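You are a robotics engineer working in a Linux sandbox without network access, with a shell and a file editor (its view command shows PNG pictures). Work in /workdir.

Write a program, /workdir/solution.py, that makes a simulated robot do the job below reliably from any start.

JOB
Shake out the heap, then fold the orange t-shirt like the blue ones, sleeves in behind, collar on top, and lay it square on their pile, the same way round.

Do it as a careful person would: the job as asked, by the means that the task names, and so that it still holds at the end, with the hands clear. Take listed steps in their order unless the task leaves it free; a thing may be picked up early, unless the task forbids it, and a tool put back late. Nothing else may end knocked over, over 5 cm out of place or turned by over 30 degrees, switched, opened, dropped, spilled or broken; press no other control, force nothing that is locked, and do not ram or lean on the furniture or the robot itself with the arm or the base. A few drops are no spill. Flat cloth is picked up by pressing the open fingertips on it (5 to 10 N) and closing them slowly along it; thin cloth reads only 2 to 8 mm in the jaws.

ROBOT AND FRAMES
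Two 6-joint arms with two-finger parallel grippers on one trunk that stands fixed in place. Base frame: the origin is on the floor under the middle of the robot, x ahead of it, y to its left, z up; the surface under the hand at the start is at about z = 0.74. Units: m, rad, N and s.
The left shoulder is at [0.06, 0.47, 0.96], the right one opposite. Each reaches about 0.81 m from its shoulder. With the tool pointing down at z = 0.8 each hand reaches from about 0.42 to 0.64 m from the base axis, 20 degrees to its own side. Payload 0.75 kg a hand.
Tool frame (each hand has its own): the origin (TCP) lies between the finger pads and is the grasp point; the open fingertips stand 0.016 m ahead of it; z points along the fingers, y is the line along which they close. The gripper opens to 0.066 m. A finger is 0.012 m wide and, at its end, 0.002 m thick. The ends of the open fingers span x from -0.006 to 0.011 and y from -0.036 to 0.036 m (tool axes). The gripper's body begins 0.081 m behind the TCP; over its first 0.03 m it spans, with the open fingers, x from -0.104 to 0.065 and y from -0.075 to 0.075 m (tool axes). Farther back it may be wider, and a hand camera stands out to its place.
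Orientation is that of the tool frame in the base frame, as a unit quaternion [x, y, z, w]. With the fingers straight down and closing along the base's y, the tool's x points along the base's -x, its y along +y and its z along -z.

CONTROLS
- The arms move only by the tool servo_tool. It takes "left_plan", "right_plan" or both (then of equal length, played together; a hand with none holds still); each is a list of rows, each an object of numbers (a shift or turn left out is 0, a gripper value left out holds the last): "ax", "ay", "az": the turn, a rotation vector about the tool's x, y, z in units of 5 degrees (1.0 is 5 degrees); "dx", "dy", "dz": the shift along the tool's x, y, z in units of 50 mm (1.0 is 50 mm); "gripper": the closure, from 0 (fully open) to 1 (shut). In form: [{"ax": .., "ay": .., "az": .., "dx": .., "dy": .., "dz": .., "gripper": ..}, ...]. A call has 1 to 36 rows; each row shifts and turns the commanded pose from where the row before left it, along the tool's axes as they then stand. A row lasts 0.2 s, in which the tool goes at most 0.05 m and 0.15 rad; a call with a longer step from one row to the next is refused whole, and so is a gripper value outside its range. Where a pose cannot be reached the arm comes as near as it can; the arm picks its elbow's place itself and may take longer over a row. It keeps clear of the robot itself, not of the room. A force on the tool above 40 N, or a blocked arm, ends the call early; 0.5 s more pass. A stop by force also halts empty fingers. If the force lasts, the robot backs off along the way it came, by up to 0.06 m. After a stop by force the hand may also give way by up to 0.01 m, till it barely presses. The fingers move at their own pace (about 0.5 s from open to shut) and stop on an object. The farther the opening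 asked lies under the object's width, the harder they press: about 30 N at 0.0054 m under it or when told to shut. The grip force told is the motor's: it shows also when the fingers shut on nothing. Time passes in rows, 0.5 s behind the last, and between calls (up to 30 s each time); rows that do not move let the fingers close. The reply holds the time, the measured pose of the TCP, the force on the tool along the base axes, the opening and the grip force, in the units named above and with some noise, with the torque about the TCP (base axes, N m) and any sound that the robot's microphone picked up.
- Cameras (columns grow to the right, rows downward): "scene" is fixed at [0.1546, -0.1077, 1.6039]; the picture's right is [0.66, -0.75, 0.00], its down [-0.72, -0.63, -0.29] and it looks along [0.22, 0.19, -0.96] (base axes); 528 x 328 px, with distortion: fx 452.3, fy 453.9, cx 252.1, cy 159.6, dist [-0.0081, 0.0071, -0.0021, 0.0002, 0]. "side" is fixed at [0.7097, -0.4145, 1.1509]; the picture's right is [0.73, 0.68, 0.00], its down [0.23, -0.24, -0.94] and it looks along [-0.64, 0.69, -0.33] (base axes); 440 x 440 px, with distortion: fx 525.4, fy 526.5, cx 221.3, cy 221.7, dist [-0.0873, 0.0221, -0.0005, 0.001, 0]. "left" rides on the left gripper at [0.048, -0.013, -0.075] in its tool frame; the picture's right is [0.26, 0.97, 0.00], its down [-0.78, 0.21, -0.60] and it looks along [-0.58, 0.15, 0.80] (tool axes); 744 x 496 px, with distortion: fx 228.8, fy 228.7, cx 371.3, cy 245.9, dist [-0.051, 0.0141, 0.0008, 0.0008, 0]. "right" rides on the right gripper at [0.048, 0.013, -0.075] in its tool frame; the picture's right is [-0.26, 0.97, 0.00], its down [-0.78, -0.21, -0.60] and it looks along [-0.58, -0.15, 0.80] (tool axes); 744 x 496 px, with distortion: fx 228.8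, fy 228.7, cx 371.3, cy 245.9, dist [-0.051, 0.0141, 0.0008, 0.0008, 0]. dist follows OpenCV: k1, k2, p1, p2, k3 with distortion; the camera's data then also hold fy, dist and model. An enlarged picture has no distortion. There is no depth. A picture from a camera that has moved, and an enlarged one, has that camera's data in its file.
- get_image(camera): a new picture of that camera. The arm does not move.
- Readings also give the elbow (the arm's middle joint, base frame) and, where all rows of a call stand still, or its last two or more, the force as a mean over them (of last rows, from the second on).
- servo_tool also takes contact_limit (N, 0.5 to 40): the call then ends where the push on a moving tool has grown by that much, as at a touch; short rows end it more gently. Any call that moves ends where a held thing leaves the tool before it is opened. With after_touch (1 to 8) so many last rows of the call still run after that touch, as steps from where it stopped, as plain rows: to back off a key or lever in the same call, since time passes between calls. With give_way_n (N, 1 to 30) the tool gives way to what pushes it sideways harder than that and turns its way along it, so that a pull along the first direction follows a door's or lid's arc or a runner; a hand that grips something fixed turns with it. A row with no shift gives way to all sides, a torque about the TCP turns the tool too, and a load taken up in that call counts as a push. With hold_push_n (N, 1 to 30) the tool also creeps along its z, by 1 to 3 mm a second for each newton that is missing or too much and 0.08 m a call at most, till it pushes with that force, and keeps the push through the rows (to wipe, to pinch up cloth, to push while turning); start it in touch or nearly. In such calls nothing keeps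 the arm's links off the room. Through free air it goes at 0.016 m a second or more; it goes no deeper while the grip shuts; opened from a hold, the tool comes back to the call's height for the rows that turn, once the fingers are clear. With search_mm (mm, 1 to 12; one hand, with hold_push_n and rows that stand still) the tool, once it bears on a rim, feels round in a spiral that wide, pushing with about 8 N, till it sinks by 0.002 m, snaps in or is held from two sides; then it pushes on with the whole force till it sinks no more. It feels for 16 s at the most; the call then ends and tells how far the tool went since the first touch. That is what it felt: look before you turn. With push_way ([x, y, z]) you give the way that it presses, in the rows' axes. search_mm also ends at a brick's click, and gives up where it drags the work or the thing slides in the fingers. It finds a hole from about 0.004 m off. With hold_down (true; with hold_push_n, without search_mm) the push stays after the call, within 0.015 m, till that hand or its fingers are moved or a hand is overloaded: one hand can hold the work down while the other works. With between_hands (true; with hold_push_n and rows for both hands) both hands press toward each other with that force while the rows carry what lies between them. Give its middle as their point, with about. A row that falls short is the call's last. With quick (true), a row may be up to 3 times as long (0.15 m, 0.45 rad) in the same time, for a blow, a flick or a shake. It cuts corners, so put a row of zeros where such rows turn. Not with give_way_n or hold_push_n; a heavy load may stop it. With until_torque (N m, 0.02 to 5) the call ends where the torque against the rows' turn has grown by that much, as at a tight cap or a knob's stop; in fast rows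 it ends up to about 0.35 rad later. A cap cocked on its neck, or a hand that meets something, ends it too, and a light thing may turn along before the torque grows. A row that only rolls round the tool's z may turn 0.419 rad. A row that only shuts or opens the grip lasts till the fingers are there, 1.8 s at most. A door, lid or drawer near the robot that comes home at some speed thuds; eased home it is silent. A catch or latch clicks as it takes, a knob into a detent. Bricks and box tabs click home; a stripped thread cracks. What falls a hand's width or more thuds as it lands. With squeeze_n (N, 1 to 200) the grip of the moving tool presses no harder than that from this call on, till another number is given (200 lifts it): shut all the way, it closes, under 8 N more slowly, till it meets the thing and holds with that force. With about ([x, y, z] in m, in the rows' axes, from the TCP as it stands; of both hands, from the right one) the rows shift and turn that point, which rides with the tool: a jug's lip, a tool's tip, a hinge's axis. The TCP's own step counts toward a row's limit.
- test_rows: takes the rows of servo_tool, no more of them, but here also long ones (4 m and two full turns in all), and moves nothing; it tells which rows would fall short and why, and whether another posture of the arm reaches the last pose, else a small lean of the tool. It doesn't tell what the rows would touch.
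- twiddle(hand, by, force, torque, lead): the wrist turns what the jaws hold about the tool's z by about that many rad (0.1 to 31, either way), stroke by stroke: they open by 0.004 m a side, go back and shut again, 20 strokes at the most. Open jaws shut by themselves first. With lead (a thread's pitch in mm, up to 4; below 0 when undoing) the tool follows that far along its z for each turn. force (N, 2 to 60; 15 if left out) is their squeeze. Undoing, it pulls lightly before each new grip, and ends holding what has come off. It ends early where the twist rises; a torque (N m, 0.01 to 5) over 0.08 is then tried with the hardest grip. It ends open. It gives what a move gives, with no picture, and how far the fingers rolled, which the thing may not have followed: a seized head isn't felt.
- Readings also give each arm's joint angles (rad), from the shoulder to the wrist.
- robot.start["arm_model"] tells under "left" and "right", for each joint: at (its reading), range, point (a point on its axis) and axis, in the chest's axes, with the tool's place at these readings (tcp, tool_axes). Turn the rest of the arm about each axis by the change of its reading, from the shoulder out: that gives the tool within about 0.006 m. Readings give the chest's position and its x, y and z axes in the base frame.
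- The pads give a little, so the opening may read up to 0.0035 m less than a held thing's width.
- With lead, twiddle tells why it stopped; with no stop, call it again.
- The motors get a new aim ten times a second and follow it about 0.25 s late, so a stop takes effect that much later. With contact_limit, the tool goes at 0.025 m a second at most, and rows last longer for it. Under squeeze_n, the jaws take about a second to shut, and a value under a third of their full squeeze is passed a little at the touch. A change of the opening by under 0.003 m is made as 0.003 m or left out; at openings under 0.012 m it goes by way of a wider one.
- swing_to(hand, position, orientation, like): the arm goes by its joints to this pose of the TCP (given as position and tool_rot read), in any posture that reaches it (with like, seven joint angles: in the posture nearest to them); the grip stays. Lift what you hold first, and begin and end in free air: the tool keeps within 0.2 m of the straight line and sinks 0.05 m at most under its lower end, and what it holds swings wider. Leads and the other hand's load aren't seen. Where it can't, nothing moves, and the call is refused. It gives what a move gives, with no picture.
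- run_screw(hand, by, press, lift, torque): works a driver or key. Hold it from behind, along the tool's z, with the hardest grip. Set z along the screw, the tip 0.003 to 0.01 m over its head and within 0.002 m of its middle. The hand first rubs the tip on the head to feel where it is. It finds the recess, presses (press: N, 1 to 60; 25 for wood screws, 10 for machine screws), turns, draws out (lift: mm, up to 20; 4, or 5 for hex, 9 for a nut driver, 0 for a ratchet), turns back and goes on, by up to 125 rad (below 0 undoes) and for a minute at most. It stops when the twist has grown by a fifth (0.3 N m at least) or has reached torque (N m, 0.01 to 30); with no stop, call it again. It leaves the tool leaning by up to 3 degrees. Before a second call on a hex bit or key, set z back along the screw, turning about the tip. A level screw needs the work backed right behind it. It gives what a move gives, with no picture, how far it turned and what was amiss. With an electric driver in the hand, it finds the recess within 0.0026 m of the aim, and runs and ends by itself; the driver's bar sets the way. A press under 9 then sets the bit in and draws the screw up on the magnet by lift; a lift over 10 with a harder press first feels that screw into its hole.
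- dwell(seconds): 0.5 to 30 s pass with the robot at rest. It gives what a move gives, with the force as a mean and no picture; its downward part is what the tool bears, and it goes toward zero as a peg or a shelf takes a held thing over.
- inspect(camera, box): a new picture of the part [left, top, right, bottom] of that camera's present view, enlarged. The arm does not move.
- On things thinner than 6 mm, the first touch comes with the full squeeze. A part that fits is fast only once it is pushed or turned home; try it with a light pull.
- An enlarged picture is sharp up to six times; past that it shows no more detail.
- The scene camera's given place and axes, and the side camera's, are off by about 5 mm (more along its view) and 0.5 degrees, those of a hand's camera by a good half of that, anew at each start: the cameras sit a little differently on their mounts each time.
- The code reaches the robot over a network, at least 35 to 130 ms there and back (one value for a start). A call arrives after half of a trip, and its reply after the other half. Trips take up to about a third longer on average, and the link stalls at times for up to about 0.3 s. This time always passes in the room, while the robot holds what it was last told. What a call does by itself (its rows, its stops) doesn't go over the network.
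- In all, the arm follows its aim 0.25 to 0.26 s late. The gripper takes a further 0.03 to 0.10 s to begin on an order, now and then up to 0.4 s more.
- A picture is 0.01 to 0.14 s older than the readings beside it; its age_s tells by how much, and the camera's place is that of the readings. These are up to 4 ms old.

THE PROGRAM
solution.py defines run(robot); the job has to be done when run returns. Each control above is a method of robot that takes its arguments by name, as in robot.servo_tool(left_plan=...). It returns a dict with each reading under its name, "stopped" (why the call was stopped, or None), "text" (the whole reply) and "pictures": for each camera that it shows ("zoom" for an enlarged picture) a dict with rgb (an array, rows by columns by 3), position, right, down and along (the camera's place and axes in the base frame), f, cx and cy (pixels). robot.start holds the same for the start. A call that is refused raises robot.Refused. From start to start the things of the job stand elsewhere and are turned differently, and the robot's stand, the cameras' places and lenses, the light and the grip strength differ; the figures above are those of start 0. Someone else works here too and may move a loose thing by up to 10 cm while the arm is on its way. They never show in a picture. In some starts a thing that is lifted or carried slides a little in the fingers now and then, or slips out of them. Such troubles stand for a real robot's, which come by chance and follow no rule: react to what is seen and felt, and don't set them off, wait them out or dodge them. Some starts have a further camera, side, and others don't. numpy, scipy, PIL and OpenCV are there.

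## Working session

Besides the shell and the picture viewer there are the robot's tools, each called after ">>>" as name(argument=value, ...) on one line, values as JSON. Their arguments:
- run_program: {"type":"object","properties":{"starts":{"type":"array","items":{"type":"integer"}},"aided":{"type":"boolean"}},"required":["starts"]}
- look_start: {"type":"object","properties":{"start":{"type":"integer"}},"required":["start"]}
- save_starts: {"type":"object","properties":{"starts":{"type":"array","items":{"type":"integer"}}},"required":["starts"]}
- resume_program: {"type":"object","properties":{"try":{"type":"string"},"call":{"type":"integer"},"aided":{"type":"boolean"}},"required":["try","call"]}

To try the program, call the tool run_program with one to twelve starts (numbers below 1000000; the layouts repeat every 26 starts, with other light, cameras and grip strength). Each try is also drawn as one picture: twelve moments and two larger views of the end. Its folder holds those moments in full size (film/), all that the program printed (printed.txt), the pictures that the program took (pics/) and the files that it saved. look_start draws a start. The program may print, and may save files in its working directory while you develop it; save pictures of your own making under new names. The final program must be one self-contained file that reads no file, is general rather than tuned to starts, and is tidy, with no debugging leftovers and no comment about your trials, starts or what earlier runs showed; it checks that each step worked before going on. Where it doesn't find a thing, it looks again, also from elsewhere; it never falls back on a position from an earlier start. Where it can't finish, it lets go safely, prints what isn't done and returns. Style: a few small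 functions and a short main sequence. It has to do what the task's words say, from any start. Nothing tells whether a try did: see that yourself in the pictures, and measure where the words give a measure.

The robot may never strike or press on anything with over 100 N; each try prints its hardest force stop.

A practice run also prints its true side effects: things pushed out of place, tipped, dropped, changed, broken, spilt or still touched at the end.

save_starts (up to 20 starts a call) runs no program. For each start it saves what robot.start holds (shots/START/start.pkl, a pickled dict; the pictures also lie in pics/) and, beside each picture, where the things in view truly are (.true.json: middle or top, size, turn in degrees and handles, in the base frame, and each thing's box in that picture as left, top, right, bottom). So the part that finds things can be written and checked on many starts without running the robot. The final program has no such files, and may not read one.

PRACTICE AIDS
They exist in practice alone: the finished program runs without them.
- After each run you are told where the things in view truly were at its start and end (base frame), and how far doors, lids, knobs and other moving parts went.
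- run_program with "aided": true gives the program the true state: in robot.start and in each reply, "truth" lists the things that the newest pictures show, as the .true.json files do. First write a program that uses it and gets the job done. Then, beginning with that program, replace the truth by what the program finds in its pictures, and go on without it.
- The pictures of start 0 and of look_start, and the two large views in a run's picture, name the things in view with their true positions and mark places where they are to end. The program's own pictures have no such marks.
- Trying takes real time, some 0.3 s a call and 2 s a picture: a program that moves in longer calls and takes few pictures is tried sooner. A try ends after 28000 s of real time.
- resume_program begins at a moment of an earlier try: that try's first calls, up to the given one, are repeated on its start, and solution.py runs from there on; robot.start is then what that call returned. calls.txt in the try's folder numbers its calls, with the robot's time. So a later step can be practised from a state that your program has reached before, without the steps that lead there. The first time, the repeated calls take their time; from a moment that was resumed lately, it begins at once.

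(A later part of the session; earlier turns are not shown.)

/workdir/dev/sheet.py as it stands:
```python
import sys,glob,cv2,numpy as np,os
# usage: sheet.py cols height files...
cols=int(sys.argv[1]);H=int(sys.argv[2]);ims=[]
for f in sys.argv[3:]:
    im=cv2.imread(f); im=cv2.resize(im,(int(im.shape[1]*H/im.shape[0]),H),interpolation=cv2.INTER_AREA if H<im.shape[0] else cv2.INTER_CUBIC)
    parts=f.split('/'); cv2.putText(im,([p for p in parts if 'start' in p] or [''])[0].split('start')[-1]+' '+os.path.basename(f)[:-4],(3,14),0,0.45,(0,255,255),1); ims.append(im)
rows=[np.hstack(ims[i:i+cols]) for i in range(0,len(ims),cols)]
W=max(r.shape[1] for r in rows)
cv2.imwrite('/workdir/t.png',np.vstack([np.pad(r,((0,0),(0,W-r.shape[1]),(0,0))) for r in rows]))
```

```bash
cd /workdir && cat src/c_hands.py src/d_open.py
```

```text
# ---------------------------------------------------------------- working

Grasp = namedtuple("Grasp", "spot out turn")     # a point of the cloth's edge, the way out there, the hand's turn


def look_out(hand):
    """The pose from which a hand's camera overlooks the table without hiding it from the scene camera."""
    turn = leaning(-SIDE[hand] * Y, 0.38) * down(-SIDE[hand] * np.pi / 2)
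    return Aim(np.array([0.44, 0.36 * SIDE[hand], 1.15]), turn, 0.0)


def grasp_at(hand, spot, out, most_turn=80, least_lean=0):
    turn, _ = pinching(hand, spot, out, most_turn, least_lean)
    if turn is None:
        raise Trouble(f"the {hand} hand cannot get at {np.round(spot, 2)}")
    return Grasp(np.array(spot), unit(out), turn)


def scooping(inward, tilt=56):
    """Fingers pointing this level way and down, one above the other, with the camera on the robot's side."""
    return leaning(inward, np.radians(tilt)) * down((heading(inward) % np.pi) - np.pi / 2)


def lower_tip(turn, closure):
    """From the tool point to the end of the lower finger."""
    jaws = turn.apply(Y)
    return TIPS * turn.apply(Z) - np.sign(jaws[2]) * (HALF_JAW * (1 - closure) + 0.001) * jaws


class Worker:
    """The robot's skills: looking at the table, taking cloth and letting it go."""

    def __init__(self, robot):
        self.robot = robot
        self.arms = Arms(robot)
        self.move = self.arms.move
        self.camera_turn = {hand: np.zeros(3) for hand in HANDS}
        self.near_edge = None

    def view(self, camera):
        return View(self.robot.get_image(camera=camera)["pictures"][camera])

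    def retire(self, hands=HANDS):
        """Take these hands up and aside."""
        away = [hand for hand in hands if np.linalg.norm(self.arms.aim[hand].place - look_out(hand).place) > 0.005]
        if away:
            lift = {hand: Aim(at(self.arms.aim[hand].place, max(0.16, self.arms.aim[hand].place[2] - TABLE))) for hand in away}
            self.move(lift, {hand: look_out(hand) for hand in away}, step=0.09, quick=True)

    def rise(self, hands, height):
        self.move({hand: Aim(self.arms.aim[hand].place + height * Z) for hand in hands})

    def glance(self):
        return Chart([self.view("scene")])

    def survey(self, hands=HANDS):
        """A chart of the table; the hands' cameras add what the scene camera misses of the cloth."""
        self.retire(hands)
        views = [self.view("scene")]
        chart = Chart(views)
        for hand in sorted(hands, key=lambda hand: -SIDE[hand] * chart.blind_side()):
            if chart.blind_side() or chart.area() < 0.005:
                view = self.view(hand)
                self.camera_turn[hand] = register(view, chart, self.camera_turn[hand])
                views.append(view.turned(self.camera_turn[hand]))
                chart = Chart(views)
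        return chart

    def edge_shift(self, hand, grasp):
        """How much farther out than expected the hand's own camera sees the cloth's edge."""
        shifts = np.arange(-0.04, 0.04, 0.001)
        lines = grasp.spot + shifts[:, None] * grasp.out + np.linspace(-0.006, 0.006, 5)[:, None, None] * leftward(grasp.out)
        covered = (self.view(hand).read(lines, 0.004) == ORANGE).mean(0) > 0.5
        if covered.sum() < 8 or covered[-5:].any():
            raise Trouble("the cloth's edge is not where it was seen")
        return shifts[np.nonzero(covered)[0][-1]]

    def pinch(self, grasps, inset=0.009, grip=0.4):
        """Press the open fingertips on the cloth's edge and close them along it."""
        place, way = {}, {}
        for hand, grasp in grasps.items():
            way[hand] = grasp.turn.apply(Z)
            corner = 0.008 * abs(grasp.turn.apply(X)[2])
            place[hand] = at(grasp.spot - inset * grasp.out, corner) - TIPS * way[hand]
        self.move({hand: Aim(place[hand] - 0.07 * way[hand] + 0.06 * Z, grasps[hand].turn, grip) for hand in grasps},
                  step=0.09, quick=True)
        self.move({hand: Aim(place[hand] - 0.045 * way[hand]) for hand in grasps}, step=0.03)
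        for hand, grasp in grasps.items():
            lag = self.arms.aim[hand].place - self.arms.pose(hand).place
            place[hand] += flat(lag) + flat(self.edge_shift(hand, grasp) * grasp.out)
        self.move({hand: Aim(place[hand] - 0.04 * way[hand]) for hand in grasps},
                  {hand: Aim(place[hand] - 0.009 * Z) for hand in grasps}, step=0.02)
        self.shut({hand: [(place[hand] - (0.009 - 0.001 * i) * Z, closure)
                          for i, closure in enumerate(np.linspace(grip, 1, 6))][1:] for hand in grasps})

    def scoop(self, grasps, depth=0.035, margin=0.015):
        """Slide the lower fingertip along the table under the cloth's edge and close on it, rising."""
        place = {hand: at(grasp.spot + margin * grasp.out) - lower_tip(grasp.turn, 0) for hand, grasp in grasps.items()}
        self.move({hand: Aim(place[hand] + 0.11 * Z, grasps[hand].turn, 0.0) for hand in grasps}, step=0.09, quick=True)
        self.move({hand: Aim(place[hand] + 0.035 * Z) for hand in grasps}, step=0.03)
        for hand, grasp in grasps.items():
            lag = self.arms.aim[hand].place - self.arms.pose(hand).place
            place[hand] += flat(lag) + flat(self.edge_shift(hand, grasp) * grasp.out)
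        self.move({hand: Aim(place[hand] + 0.03 * Z) for hand in grasps},
                  {hand: Aim(place[hand] - 0.008 * Z) for hand in grasps}, step=0.015)
        for hand, grasp in grasps.items():
            place[hand] -= flat((margin + depth) * grasp.out)
            place[hand][2] = self.arms.pose(hand).place[2] + 0.006
        self.move({hand: Aim(np.r_[self.arms.aim[hand].place[:2], place[hand][2] - 0.005]) for hand in grasps},
                  {hand: Aim(place[hand]) for hand in grasps}, step=0.012)
        self.shut({hand: [(place[hand] + lower_tip(grasp.turn, 0) - lower_tip(grasp.turn, closure) + 0.012 * closure * Z, closure)
                          for closure in np.linspace(0, 1, 7)[1:]] for hand, grasp in grasps.items()})

    def slip_out(self, ways):
        """Open scooping jaws, with the lower finger kept still, and draw them out along these level ways."""
        held = {hand: self.arms.aim[hand] for hand in ways}
        opened = [{hand: Aim(aim.place + lower_tip(aim.turn, 1) - lower_tip(aim.turn, closure), None, closure)
                   for hand, aim in held.items()} for closure in (0.8, 0.6, 0.6)]
        self.move(*opened, {hand: Aim(aim.place + 0.055 * flat(ways[hand])) for hand, aim in opened[-1].items()}, step=0.02)
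        self.rise(ways, 0.08)

    def shut(self, courses):
        """Close the jaws, each hand through its list of (place, closure), and check that they hold cloth."""
        try:
            self.move(*[{hand: Aim(place, None, closure) for hand, (place, closure) in zip(courses, stage)}
                        for stage in zip(*courses.values())])
        except Trouble:
            self.move({hand: Aim(grip=1.0) for hand in courses})
        self.check(courses)

    def check(self, hands):
        for hand in hands:
            if not self.arms.holds(hand):
                raise Trouble(f"the {hand} hand holds no cloth")

    def let_go(self, hands, grip=0.5):
        """Open the jaws and draw the fingers back."""
        self.move({hand: Aim(grip=grip) for hand in hands})
        self.move({hand: Aim(self.arms.aim[hand].place + 0.05 * Z - 0.04 * self.arms.aim[hand].turn.apply(Z))
                   for hand in hands}, step=0.03)

    def stretch(self, widest):
        """Draw the hands apart till the cloth between them is taut; gives their distance then."""
        places = {hand: self.arms.aim[hand].place for hand in HANDS}
        middle, line = sum(places.values()) / 2, places["left"] - places["right"]
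        for width in np.arange(np.linalg.norm(line) + 0.026, widest, 0.026):
            self.move({hand: Aim(middle + SIDE[hand] * width / 2 * unit(line)) for hand in HANDS})
            if width - self.arms.gap() > 0.02:
                break
        self.check(HANDS)
        return self.arms.gap()

    def shake(self, hands, depth=0.11):
        top = {hand: Aim(self.arms.aim[hand].place) for hand in hands}
        low = {hand: Aim(top[hand].place - depth * Z) for hand in hands}
        self.move(*[low, low, top, top] * 2, step=0.14, quick=True)
        self.check(hands)


# ---------------------------------------------------------------- opening the shirt

BODY = ("hem", "side")
YOKE = ("neck", "shoulder", "sleeve", "cuff", "side")
HEM_CORNER = (HALF_OUTLINE[1], unit([1, -1]))        # a corner of the pattern and the way out there
SLEEVE_TIP = (HALF_OUTLINE[4], unit([4, 1]))
SHOULDER = (np.array([0.15, 0.375]), unit([1, 3]))


def take_corners(worker, corners):
    """Pinch corners, given as hand: (spot, way out), with the jaws turned as suits the arm."""
    worker.pinch({hand: grasp_at(hand, *corner) for hand, corner in corners.items()}, inset=0.014)


def take_outermost(worker, hand):
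    """Pinch the tip of the cloth that lies farthest on this hand's side."""
    out = np.array([0.0, SIDE[hand]])
    for attempt in range(3):
        try:
            worker.retire([hand])
            return take_corners(worker, {hand: (worker.glance().tip(out), out)})
        except Trouble:
            worker.let_go([hand])
            if attempt == 2:
                raise


def take_pair(worker, chart, shirt, corner):
    """Pinch this corner of the pattern and its mirror image, each with the hand on its side."""
    corners = {}
    for hand in HANDS:
        mirror = [SIDE[hand] * np.sign(shirt.across[1]), 1]
        out = shirt.way(corner[1] * mirror)
        corners[hand] = (chart.tip(out, shirt.point(corner[0] * mirror)), out)
    take_corners(worker, corners)
    worker.rise(HANDS, 0.08)


def hang_out(worker, hand):
    """Lift the cloth clear, shake it and lower it sideways, so that its far corner trails on the table."""
    def place(y, height):
        return at([worker.near_edge + 0.13, y * SIDE[hand]], height)
    outward = place(0, 0) - shoulder(hand)
    worker.rise([hand], 0.1)
    worker.move({hand: Aim(place(0.03, 0.62), leaning(outward, 1.2) * down(heading(outward)))})
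    worker.shake([hand])
    worker.move({hand: Aim(place(-0.07, 0.52))}, {hand: Aim(place(0.13, 0.30))},
                {hand: Aim(place(0.27, 0.24), leaning(outward, 0.8) * down(heading(outward) / 2))}, step=0.035)
    worker.check([hand])


def both(x, height, width, yaw=0.6, lean=0.0):
    """A leg that takes the hands side by side to one height, each turned inward by this yaw."""
    return {hand: Aim(at([x, SIDE[hand] * width / 2], height), leaning(X, lean) * down(-yaw * SIDE[hand])) for hand in HANDS}


def lay_down(worker):
    """Stretch the cloth between the hands and lay it down toward the robot."""
    worker.move(both(0.50, 0.44, min(0.40, worker.arms.gap())))
    width = worker.stretch(0.58) - 0.01
    end = max(0.27, worker.near_edge + 0.03)
    worker.move(both(end + 0.37, 0.38, width), both(end + 0.28, 0.26, width), both(end, 0.04, width))
    worker.let_go(HANDS, 0.3)


def lay_out(worker):
    """Hang the shirt up by the hem and lay it down away from the robot."""
    worker.move(both(0.42, 0.50, 0.25))
    width = worker.stretch(0.36) - 0.008
    worker.shake(HANDS, 0.05)
    end = max(0.675, worker.near_edge + 0.42)
    worker.move(both(0.23, 0.48, width), both(0.23, 0.45, width), both(0.30, 0.38, width),
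                both(end - 0.12, 0.12, width), both(end - 0.015, 0.03, width), step=0.04)
    worker.let_go(HANDS, 0.3)


def shoulder_grasps(chart, shirt):
    grasps = {}
    for hand in HANDS:
        mirror = [SIDE[hand] * np.sign(shirt.across[1]), 1]
        out = shirt.way(SHOULDER[1] * mirror)
        grasps[hand] = grasp_at(hand, chart.edge(shirt.point(SHOULDER[0] * mirror), out, 0.03), out, 50)
    return grasps


def lay_flat(worker, grasps):
    """Hang the shirt up by its shoulders, shake it and lay it down toward the robot."""
    def leg(x, height):
        return both(x, height, width, np.pi / 2, 0.5)
    worker.pinch(grasps)
    worker.rise(HANDS, 0.08)
    width = 0.26
    worker.move(leg(0.46, 0.46))
    width = worker.stretch(0.4) - 0.008
    worker.shake(HANDS, 0.05)
    end = max(0.285, worker.near_edge + 0.04)
    worker.move(leg(end + 0.42, 0.42), leg(end + 0.39, 0.35), leg(end + 0.16, 0.13), leg(end + 0.05, 0.055), leg(end, 0.025), step=0.04)
    worker.let_go(HANDS)


def shake_out(worker):
    """Get two far corners into the hands by letting the cloth hang from each in turn, and lay it down."""
    take_outermost(worker, "left")
    hang_out(worker, "left")
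    take_outermost(worker, "right")
    worker.let_go(["left"])
    worker.retire(["left"])
    hang_out(worker, "right")
    take_outermost(worker, "left")
    worker.rise(["left"], 0.1)
    lay_down(worker)
```

```bash
cd /workdir && cat src/e_fold.py src/f_stack.py dev/hooks.py dev/m6.py dev/m4.py; cat mk charts brief show
```

```text
# ---------------------------------------------------------------- folding

HOLD = 0.05                  # how far below the neck the shoulders are held for the last fold


def fold_over(worker, hand, spot, out, reach):
    """Pinch an edge and turn it over inward, so that the crease lies this far in from it."""
    grasp = grasp_at(hand, spot, out, 40)
    worker.pinch({hand: grasp})
    start = at(worker.arms.aim[hand].place + TIPS * grasp.turn.apply(Z))
    span, legs = 2 * reach - 0.029, []
    for share in np.linspace(0, 1, 9)[1:]:
        turn = leaning(out, 0.3 * share) * grasp.turn
        tip = start - flat(out) * span * (1 - np.cos(np.pi * share)) / 2 + Z * (0.42 * span * np.sin(np.pi * share) + 0.012 * share)
        legs.append({hand: Aim(tip - TIPS * turn.apply(Z), turn)})
    worker.move(*legs)
    worker.check([hand])
    worker.let_go([hand])


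def fold_sides(worker, chart, shirt, width):
    """Fold each side, then its sleeve, onto the back."""
    for hand in HANDS:
        side = SIDE[hand] * np.sign(shirt.across[1])
        out = side * shirt.across
        for point, half in (((0.15, 0.07), width / 2 - 0.008), ((0.22, 0.285), width / 2)):
            spot = chart.edge(shirt.point(np.multiply(point, [side, 1])), out)
            fold_over(worker, hand, spot, out, abs(shirt.local(spot)[0]) - half)
        worker.retire([hand])


def fold_across(worker, chart, length):
    """Take the strip by its shoulders and turn the collar's half over onto the hem's."""
    strip = Box(GRID[chart.cloth], 0)
    grasps = {}
    for hand in HANDS:
        out = -SIDE[hand] * strip.across
        spot = chart.edge(strip.point([-SIDE[hand] * strip.width / 2, HOLD - strip.length / 2]), out)
        grasps[hand] = Grasp(spot, out, scooping(-out))
    worker.scoop(grasps)
    start = {hand: worker.arms.aim[hand].place for hand in HANDS}

    def leg(ahead, height, roll, tilt=56, swing=0.0):
        return {hand: Aim(at(start[hand][:2] + ahead * strip.along, height),
                          Rotation.from_euler("z", swing * SIDE[hand]) * scooping(-grasps[hand].out, tilt)
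                          * Rotation.from_euler("z", -SIDE[hand] * roll, degrees=True)) for hand in HANDS}
    worker.move(leg(0.0, 0.10, 30), leg(0.01, 0.19, 80), step=0.03)
    worker.check(HANDS)
    hem = worker.glance().edge(strip.point([0, strip.length / 2 - 0.08]), strip.along, 0.12)
    span = (hem - start["left"][:2]) @ strip.along + 2 * length - LENGTH - HOLD + 0.005
    worker.move(leg(0.45 * span, 0.185, 110), leg(0.75 * span, 0.135, 140, 53, 0.15), leg(0.93 * span, 0.075, 160, 50, 0.25),
                leg(span, 0.032, 170, 50, 0.25), step=0.03)
    worker.check(HANDS)
    worker.slip_out({hand: grasp.out for hand, grasp in grasps.items()})


# ---------------------------------------------------------------- stacking

def look_down_on(worker, xy, lean, distance):
    """The right hand's view of a point, with its fingers leaned to the left by this angle; gives view and pose."""
    turn = leaning(Y, lean) * down(0)
    place = at(xy, 0.02) - turn.apply(distance * unit([-0.2, 0, 1]) + [0.033, 0.013, 0])
    worker.move({"right": Aim(place, turn, 0.0)}, step=0.09, quick=True)
    worker.move({"right": Aim()})
    return worker.view("right"), worker.arms.pose("right")


def find_pile(worker):
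    """The outline of the folded shirts, with its length running toward their collars."""
    worker.retire()
    rough = Chart([look_down_on(worker, (0.45, -0.45), 0, 0.36)[0], worker.view("scene")], 0.03)
    blue = biggest(rough.labels == BLUE)
    if blue.sum() * CELL ** 2 < 0.01:
        raise Trouble("the pile is not in sight")
    looks = [look_down_on(worker, GRID[blue].mean(0), lean, 0.33) for lean in (0.44, -0.44, 0)]
    views, board = true_views("right", *zip(*looks[::-1]))
    pile = Box(GRID[biggest(views[0].read(GRID, 0.03) == BLUE)], 0)
    return pile


def stack(worker, chart, pile):
    """Take the folded shirt by the middle of its right edge and draw it over the pile."""
    packet = Box(GRID[chart.cloth], 0)
    spot = chart.edge(packet.point([packet.width / 2, 0]), packet.across)
    worker.scoop({"right": Grasp(spot, packet.across, scooping(-packet.across))})
    turn = scooping(-pile.across)
    start = pile.local(worker.arms.aim["right"].place[:2])
    end = packet.width / 2 - 0.018

    def leg(across, along, height):
        return {"right": Aim(at(pile.point([across, along]), height), turn)}
    brink = -pile.width / 2 - 0.05
    worker.move(leg(0.7 * start[0] + 0.3 * brink, 0.6 * start[1], 0.055), leg(brink - 0.01, 0.05 * start[1], 0.085),
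                leg(-pile.width / 2, 0, 0.13), leg(0, 0, 0.15), leg(end - 0.05, 0, 0.12), leg(end, 0, 0.085), step=0.022)
    worker.check(["right"])
    worker.slip_out({"right": pile.across})


import time, sys
LOG=open('log.txt','w'); T0=time.time(); COUNT=[0]
def say(*a): print(*a,file=LOG,flush=True)
def _caller():
    f=sys._getframe(2); n=[]
    while f and len(n)<2:
        if f.f_code.co_name not in('move','play','wrapped','<lambda>'): n.append(f.f_code.co_name)
        f=f.f_back
    return '<'.join(n)
_play=Arms.play
def wrapped(s,poses,quick):
    err=''
    try: _play(s,poses,quick)
    except Trouble as e: err='!! '+str(e); raise
    finally:
        r=s.readings; CALLS[0]+=1
        say(f"{CALLS[0]} [{_caller()}] t={r['time']:.1f}",*[f"{h[0]}:{np.round(r[h+'_position'],3).tolist()} e={np.round((s.pose(h).place-poses[-1][h].place)*1000).astype(int).tolist()} o={r[h+'_opening']*1000:.1f} F={r[h+'_ft_force']}" for h in poses[0]],err)
Arms.play=wrapped; CALLS=[0]; TRUTH={}
def _view(s,camera):
    r=s.robot.get_image(camera=camera); CALLS[0]+=1
    for t in r.get('truth') or []: TRUTH[t['name']]=t
    return View(r['pictures'][camera])
Worker.view=_view
_survey=Worker.survey
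def _sv(s,*a,**k):
    c=_survey(s,*a,**k); note(c); say('  survey: area %.3f print %s blind %d cam'%(c.area(),c.shows_print(),c.blind_side()),{h:np.round(np.degrees(v),1).tolist() for h,v in s.camera_turn.items()},'real %.0f'%(time.time()-T0)); return c
Worker.survey=_sv
def note(c,shirt=None,marks=()):
    cv2.imwrite('chart_%03d.png'%CALLS[0],draw_chart(c,shirt,marks))
_es=Worker.edge_shift
def _e(s,h,g):
    v=_es(s,h,g); say('  edge shift',h,round(v*1000),'spot',np.round(g.spot,3),'lean',round(np.degrees(np.arccos(min(1,-g.turn.apply(Z)[2])))),'off',round(np.degrees(np.arccos(min(1,abs(g.turn.apply(Y)[:2]@g.out)))))); return v
Worker.edge_shift=_e
def begin(robot):
    if 'time' not in robot.start: robot.start.update(robot.servo_tool(left_plan=[{}]))
    return Worker(robot)
_gl=Worker.glance
def _g(s):
    c=_gl(s); note(c); return c
Worker.glance=_g
def box(b): return np.round([*b.origin,np.degrees(b.angle),b.width,b.length],3).tolist()
def run(robot):
    w=begin(robot); w.near_edge=0.195
    try:
        chart=w.survey(); shirt=Shirt.find(chart,PARTS); note(chart,shirt)
        fold_sides(w,chart,shirt,0.189)
        chart=w.survey(); say('STRIP',box(Box(GRID[chart.cloth],0)))
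        fold_across(w,chart,0.229)
        chart=w.survey(); say('PACKET',box(Box(GRID[chart.cloth],0)))
        pile=find_pile(w); say('PILE',box(pile))
        stack(w,chart,pile)
        look_down_on(w,pile.origin,0,0.25)
    except Trouble as e: say('TROUBLE',e)
def open_shirt(w):
    for attempt in range(7):
        try:
            chart=w.survey()
            if w.near_edge is None: w.near_edge=chart.near_edge(); say('edge',w.near_edge)
            body=Shirt.find(chart,BODY); yoke=Shirt.find(chart,YOKE)
            mb=body.match(chart,BODY,slack=0.012); my=yoke.match(chart,('neck','shoulder'),slack=0.012); whole=body.refined(chart,('hem','side','neck','shoulder')); mw=whole.match(chart,('neck','shoulder'),slack=0.012)
            note(chart,body if mb>0.7 else yoke); say('match body %.2f yoke %.2f top %.2f'%(mb,my,mw),'angles',np.degrees([body.angle,yoke.angle]).round())
            if mb>0.7 and mw>0.7: return chart,whole
            if mb>0.7: say('HEM'); take_pair(w,chart,body,HEM_CORNER); lay_out(w)
            elif my>0.65: say('SLEEVES'); take_pair(w,chart,yoke,SLEEVE_TIP); lay_down(w)
            else: say('SHAKE'); shake_out(w)
        except Trouble as e: say('TROUBLE',e); w.let_go(HANDS,0.0)
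        if w.arms.readings['time']>170: break
    raise Trouble('not opened')
def box(b): return np.round([*b.origin,np.degrees(b.angle),b.width,b.length],3).tolist()
def run(robot):
    w=begin(robot)
    try:
        chart,shirt=open_shirt(w)
        fold_sides(w,chart,shirt,0.189)
        chart=w.survey(); say('STRIP',box(Box(GRID[chart.cloth],0)))
        fold_across(w,chart,0.229)
        chart=w.survey(); say('PACKET',box(Box(GRID[chart.cloth],0)))
        pile=find_pile(w); say('PILE',box(pile))
        stack(w,chart,pile)
        look_down_on(w,pile.origin,0,0.25)
    except Trouble as e: say('TROUBLE',e)
#!/bin/bash
cd /workdir; cat src/[a-y]_*.py dev/draw.py dev/hooks.py "$@" > solution.py; python3 -m py_compile solution.py; date
#!/usr/bin/env python3
# charts RUN [maxcols] [H] : one row of charts per start
import sys,glob,cv2,numpy as np,os
run=sys.argv[1]; n=int(sys.argv[2]) if len(sys.argv)>2 else 8; H=int(sys.argv[3]) if len(sys.argv)>3 else 190; rows=[]
for d in sorted(glob.glob(f'/workdir/runs/{run}_*'),key=lambda d:int(d.split('start')[-1])):
    ims=[]
    for f in sorted(glob.glob(d+'/chart_*.png'))[-n:]:
        im=cv2.imread(f); im=cv2.resize(im,(int(im.shape[1]*H/im.shape[0]),H),interpolation=cv2.INTER_AREA); cv2.putText(im,d.split('start')[-1]+' '+f[-7:-4],(2,12),0,.45,(0,255,255)); ims.append(im)
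    if ims: rows.append(np.hstack(ims))
W=max(r.shape[1] for r in rows)
cv2.imwrite('/workdir/t.png',np.vstack([np.pad(r,((0,0),(0,W-r.shape[1]),(0,0))) for r in rows]))
#!/bin/bash
date; for d in $(ls -d /workdir/runs/$1_*); do echo "== $d"; grep -v '^[0-9]* \[[^!]*$' $d/log.txt | sed -E 's/ F=\[[^]]*\]//g' | cut -c1-${2:-150}; done
#!/bin/bash
# show N : log and last N pictures of the newest run
cd /workdir; date; D=$(ls -d runs/* | tail -1); echo $D $(tail -1 $D/calls.txt); grep -v "'name'" $D/log.txt | sed -E 's/ F=\[[^]]*\]//g; s/ real=[0-9]+//' | cut -c1-200
python3 dev/sheet.py ${2:-3} ${3:-400} $(ls $D/pics/*.png | tail -$1)
```

>>> resume_program(try="runs/028_start0", call=64)

```text
start 0: the program ran to its end; ended at 145 s after 43 calls; force stops 0; side effects: try tee is still touched; picture: runs/029_start0/film.png
truly, at the start (base frame, m): orange t-shirt middle [0.346, -0.042, 0.774], its own corners (two of the hem, then the upper outer ends) [[0.277, -0.037, 0.742], [0.333, -0.042, 0.741], [0.367, -0.138, 0.741], [0.293, 0.044, 0.745]], the middle of its top edge [0.437, -0.055, 0.742], 21% lying open
truly, at the end (base frame, m): orange t-shirt middle [0.489, -0.002, 0.751], its own corners (two of the hem, then the upper outer ends) [[0.688, 0.076, 0.755], [0.677, -0.089, 0.751], [0.375, -0.001, 0.769], [0.443, -0.024, 0.761]], the middle of its top edge [0.303, -0.025, 0.742], 46% lying open
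```

```bash
cd /workdir && cat runs/029_start0/log.txt | cut -c1-230; ls runs/029_start0 runs/029_start0/pics; ./charts 029 6 380
```

```text
  survey: area 0.137 print False blind 0 cam {'left': [0.0, 0.0, 0.0], 'right': [0.0, 0.0, 0.0]} real 85
2 [pinch<fold_over] t=92.3 l:[0.581, 0.144, 0.887] e=[0, -4, 2] o=40.2 F=[1.0, -0.1, 1.7] 
3 [pinch<fold_over] t=93.5 l:[0.587, 0.14, 0.808] e=[-1, -8, 7] o=40.2 F=[0.7, -1.5, 2.8] 
  edge shift left -5 spot [0.603 0.158] lean 15 off 0
5 [pinch<fold_over] t=95.2 l:[0.599, 0.14, 0.76] e=[-1, -12, 12] o=39.8 F=[-13.8, 9.1, 7.9] 
6 [shut<pinch] t=97.2 l:[0.6, 0.14, 0.76] e=[-1, -11, 6] o=2.3 F=[-2.6, 1.6, 4.9] 
7 [fold_over<fold_sides] t=99.4 l:[0.606, 0.057, 0.765] e=[1, 0, -2] o=2.3 F=[9.5, -8.9, -0.3] 
8 [let_go<fold_over] t=100.4 l:[0.604, 0.057, 0.764] e=[0, 0, -2] o=33.1 F=[-9.7, 10.3, 1.9] 
9 [let_go<fold_over] t=101.5 l:[0.584, 0.061, 0.837] e=[1, -1, -13] o=33.1 F=[13.7, -11.6, -4.8] 
10 [pinch<fold_over] t=102.7 l:[0.388, 0.205, 0.884] e=[3, -6, -2] o=39.4 F=[5.8, -5.4, -2.0] 
11 [pinch<fold_over] t=103.8 l:[0.388, 0.206, 0.809] e=[2, -5, 8] o=39.4 F=[1.9, -2.2, 2.9] 
  edge shift left -19 spot [0.385 0.22 ] lean 0 off 0
13 [pinch<fold_over] t=105.3 l:[0.388, 0.196, 0.759] e=[4, -1, 12] o=39.0 F=[-6.2, 5.2, 11.4] 
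14 [shut<pinch] t=106.9 l:[0.387, 0.195, 0.759] e=[3, -3, 7] o=2.3 F=[-4.5, 3.8, 4.4] 
15 [fold_over<fold_sides] t=109.2 l:[0.396, -0.024, 0.767] e=[2, 1, 0] o=2.3 F=[3.4, -4.1, -1.2] 
16 [let_go<fold_over] t=110.1 l:[0.396, -0.024, 0.769] e=[2, 1, 2] o=33.1 F=[-9.2, 16.2, 1.1] 
17 [let_go<fold_over] t=111.4 l:[0.39, -0.026, 0.845] e=[1, 2, -12] o=33.1 F=[3.2, -4.9, -2.8] 
18 [retire<fold_sides] t=113.4 l:[0.439, 0.359, 1.15] e=[-1, -1, 0] o=65.9 F=[-8.2, 0.9, -4.4] 
19 [pinch<fold_over] t=114.9 r:[0.579, -0.13, 0.886] e=[-6, 3, 3] o=39.8 F=[-12.0, -8.9, -2.1] 
20 [pinch<fold_over] t=116.1 r:[0.592, -0.126, 0.805] e=[-2, 6, 5] o=39.8 F=[-7.1, -5.2, 2.0] 
  edge shift right -7 spot [ 0.616 -0.141] lean 21 off 0
22 [pinch<fold_over] t=117.6 r:[0.613, -0.121, 0.764] e=[0, 11, 15] o=39.4 F=[-14.5, -10.0, 8.5] 
23 [shut<pinch] t=120.0 r:[0.614, -0.121, 0.764] e=[2, 10, 10] o=3.1 F=[-1.9, -0.7, 4.7] 
24 [fold_over<fold_sides] t=122.3 r:[0.61, -0.02, 0.772] e=[3, 3, 5] o=3.1 F=[5.9, 5.6, 1.7] 
25 [let_go<fold_over] t=123.2 r:[0.61, -0.019, 0.769] e=[2, 5, 3] o=33.1 F=[12.0, 12.1, -0.4] 
26 [let_go<fold_over] t=124.5 r:[0.585, -0.032, 0.834] e=[2, 1, -13] o=33.1 F=[12.4, 11.4, -4.3] 
27 [pinch<fold_over] t=125.7 r:[0.411, -0.204, 0.884] e=[6, 5, -2] o=40.2 F=[6.8, 6.4, -1.4] 
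28 [pinch<fold_over] t=126.8 r:[0.409, -0.204, 0.81] e=[4, 5, 9] o=40.2 F=[1.9, 1.8, 2.5] 
  edge shift right -31 spot [ 0.405 -0.218] lean 0 off 0
30 [pinch<fold_over] t=128.5 r:[0.403, -0.184, 0.757] e=[5, 0, 10] o=39.8 F=[-4.6, -5.0, 9.0] 
31 [shut<pinch] t=130.1 r:[0.402, -0.182, 0.757] e=[4, 1, 5] o=2.3 F=[-0.1, -1.1, 2.3] 
32 [fold_over<fold_sides] t=132.2 r:[0.393, 0.046, 0.775] e=[5, 1, 7] o=2.3 F=[1.6, 2.5, 2.9] 
33 [let_go<fold_over] t=133.2 r:[0.393, 0.044, 0.771] e=[5, -1, 4] o=33.1 F=[-5.9, -11.2, 2.5] 
34 [let_go<fold_over] t=134.3 r:[0.384, 0.039, 0.838] e=[2, -5, -18] o=33.1 F=[-0.6, -1.4, -4.9] 
35 [retire<fold_sides] t=136.4 r:[0.443, -0.36, 1.15] e=[3, 0, 0] o=65.9 F=[-8.6, -2.1, -6.1] 
  survey: area 0.070 print False blind 0 cam {'left': [0.0, 0.0, 0.0], 'right': [0.0, 0.0, 0.0]} real 207
STRIP [0.498, 0.01, 2.121, 0.21, 0.417]
37 [scoop<fold_across] t=138.3 l:[0.336, 0.079, 0.895] e=[-1, -1, 7] o=65.9 F=[1.6, -1.0, 4.1] r:[0.346, -0.073, 0.896] e=[3, 2, 9] o=65.9 F=[1.7, 0.7, 3.9] 
38 [scoop<fold_across] t=139.5 l:[0.337, 0.079, 0.819] e=[0, 0, 6] o=65.9 F=[-1.5, 1.1, 3.9] r:[0.346, -0.074, 0.818] e=[4, 0, 6] o=65.9 F=[-1.8, -1.9, 3.3] 
  edge shift left -14 spot [0.337 0.071] lean 56 off 56
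  edge shift right 22 spot [ 0.343 -0.066] lean 56 off 56
41 [scoop<fold_across] t=141.3 l:[0.339, 0.068, 0.779] e=[1, 2, 9] o=65.1 F=[-8.1, 14.5, 17.7] r:[0.34, -0.096, 0.774] e=[0, 1, 4] o=65.9 F=[-4.8, -3.7, 5.0] 
42 [scoop<fold_across] t=143.2 l:[0.34, 0.018, 0.788] e=[0, 3, 3] o=65.9 F=[-5.4, 5.6, 3.1] r:[0.34, -0.049, 0.784] e=[2, -2, 4] o=65.9 F=[-4.7, -6.0, 4.7] 
43 [shut<scoop] t=144.9 l:[0.339, 0.029, 0.775] e=[0, -5, 7] o=4.3 F=[1.1, -2.1, 3.2] r:[0.342, -0.061, 0.771] e=[3, 5, 7] o=0.0 F=[0.7, 1.8, 3.9] 
TROUBLE the right hand holds no cloth
runs/029_start0:
calls.txt
chart_001.png
chart_036.png
film
film.png
log.txt
pics
printed.txt
solution.py

runs/029_start0/pics:
080_scene.json
080_scene.png
083_left.json
083_left.png
093_left.json
093_left.png
104_right.json
104_right.png
114_right.json
114_right.png
122_scene.json
122_scene.png
125_left.json
125_left.png
126_right.json
126_right.png
```

View /workdir/runs/029_start0/film.png

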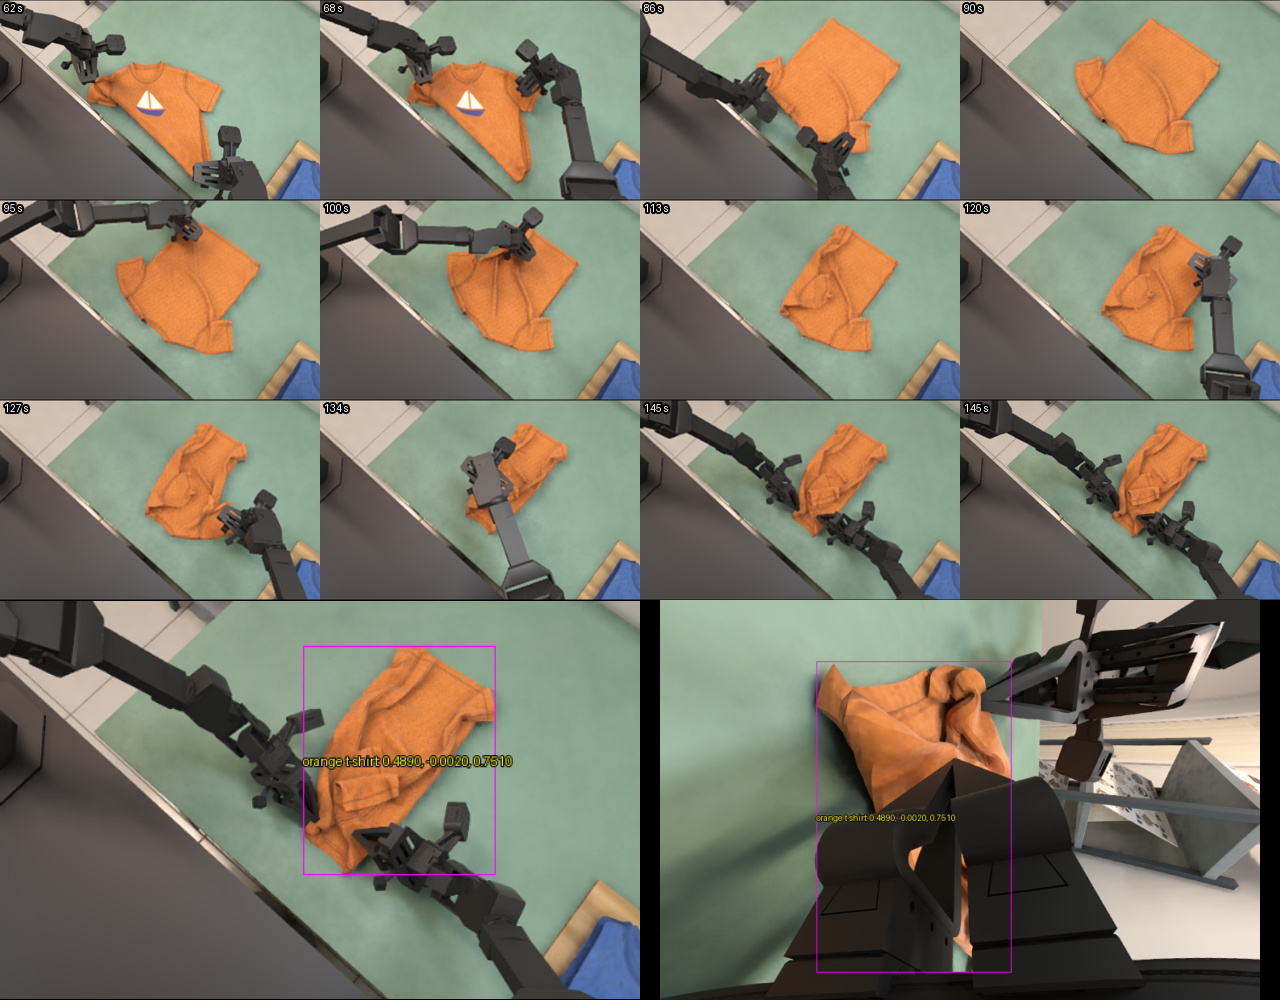

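```bash
cd /workdir && python3 - <<'E'
import cv2,numpy as np
d='runs/029_start0/'
a=[cv2.resize(cv2.imread(d+'pics/'+f)[0:300,130:470],None,fx=2,fy=2,interpolation=cv2.INTER_CUBIC) for f in('080_scene.png','122_scene.png')]
b=[cv2.resize(cv2.imread(d+'pics/'+f),(680,453)) for f in('125_left.png','126_right.png')]
cv2.imwrite('t.png',np.vstack([np.hstack(a),np.hstack(b)]))
E
ls runs/029_start0/film
```

```text
00_62s.png
01_68s.png
02_86s.png
03_90s.png
04_95s.png
05_100s.png
06_113s.png
07_120s.png
08_127s.png
09_134s.png
10_145s.png
11_145s.png
```

View /workdir/t.png

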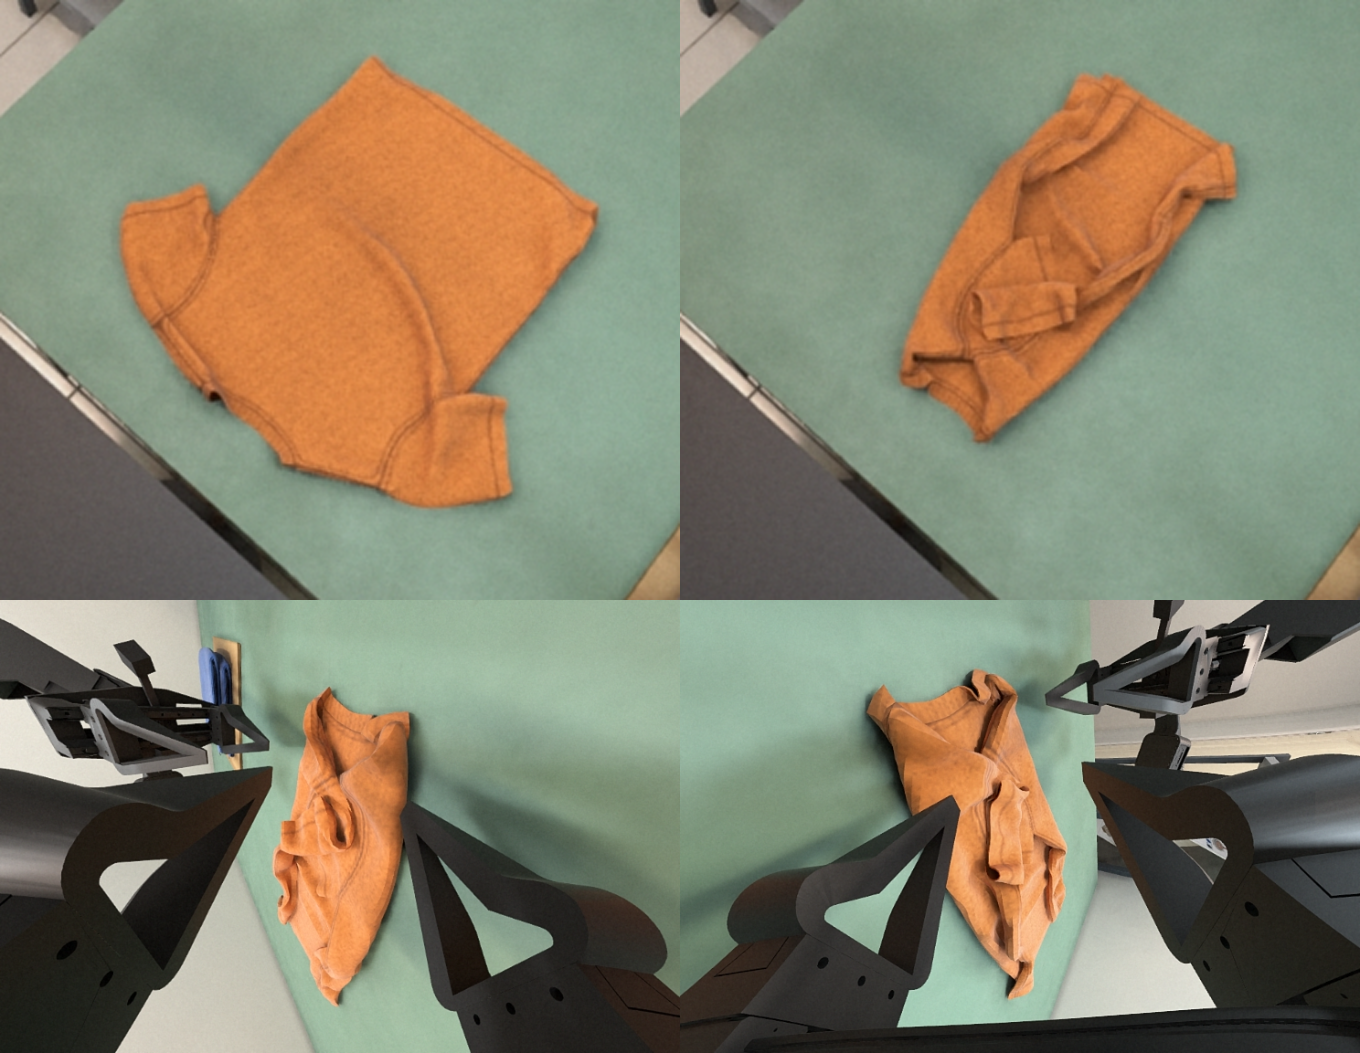

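```bash
cd /workdir && ls runs; ls runs/018_*/pics | tail -12; python3 dev/sheet.py 3 330 $(ls runs/018_*/pics/*.png | tail -9)
```

```text
003_start11
004_start11
005_start11
007_start11
007_start24
007_start4
008_start0
008_start11
008_start14
008_start19
008_start24
008_start4
009_start0
010_start0
011_start0
012_start0
013_start0
014_start0
015_start0
016_start0
017_start0
018_start0
019_start0
020_start18
020_start2
020_start9
021_start18
021_start2
021_start20
021_start23
022_start1
022_start12
022_start3
022_start5
022_start7
022_start9
023_start0
023_start1
023_start12
023_start20
023_start3
023_start5
023_start7
023_start9
024_start0
025_start0
026_start0
027_start0
028_start0
029_start0
120_scene.json
120_scene.png
122_scene.json
122_scene.png
123_right.json
123_right.png
125_scene.json
125_scene.png
127_right.json
127_right.png
130_right.json
130_right.png
```

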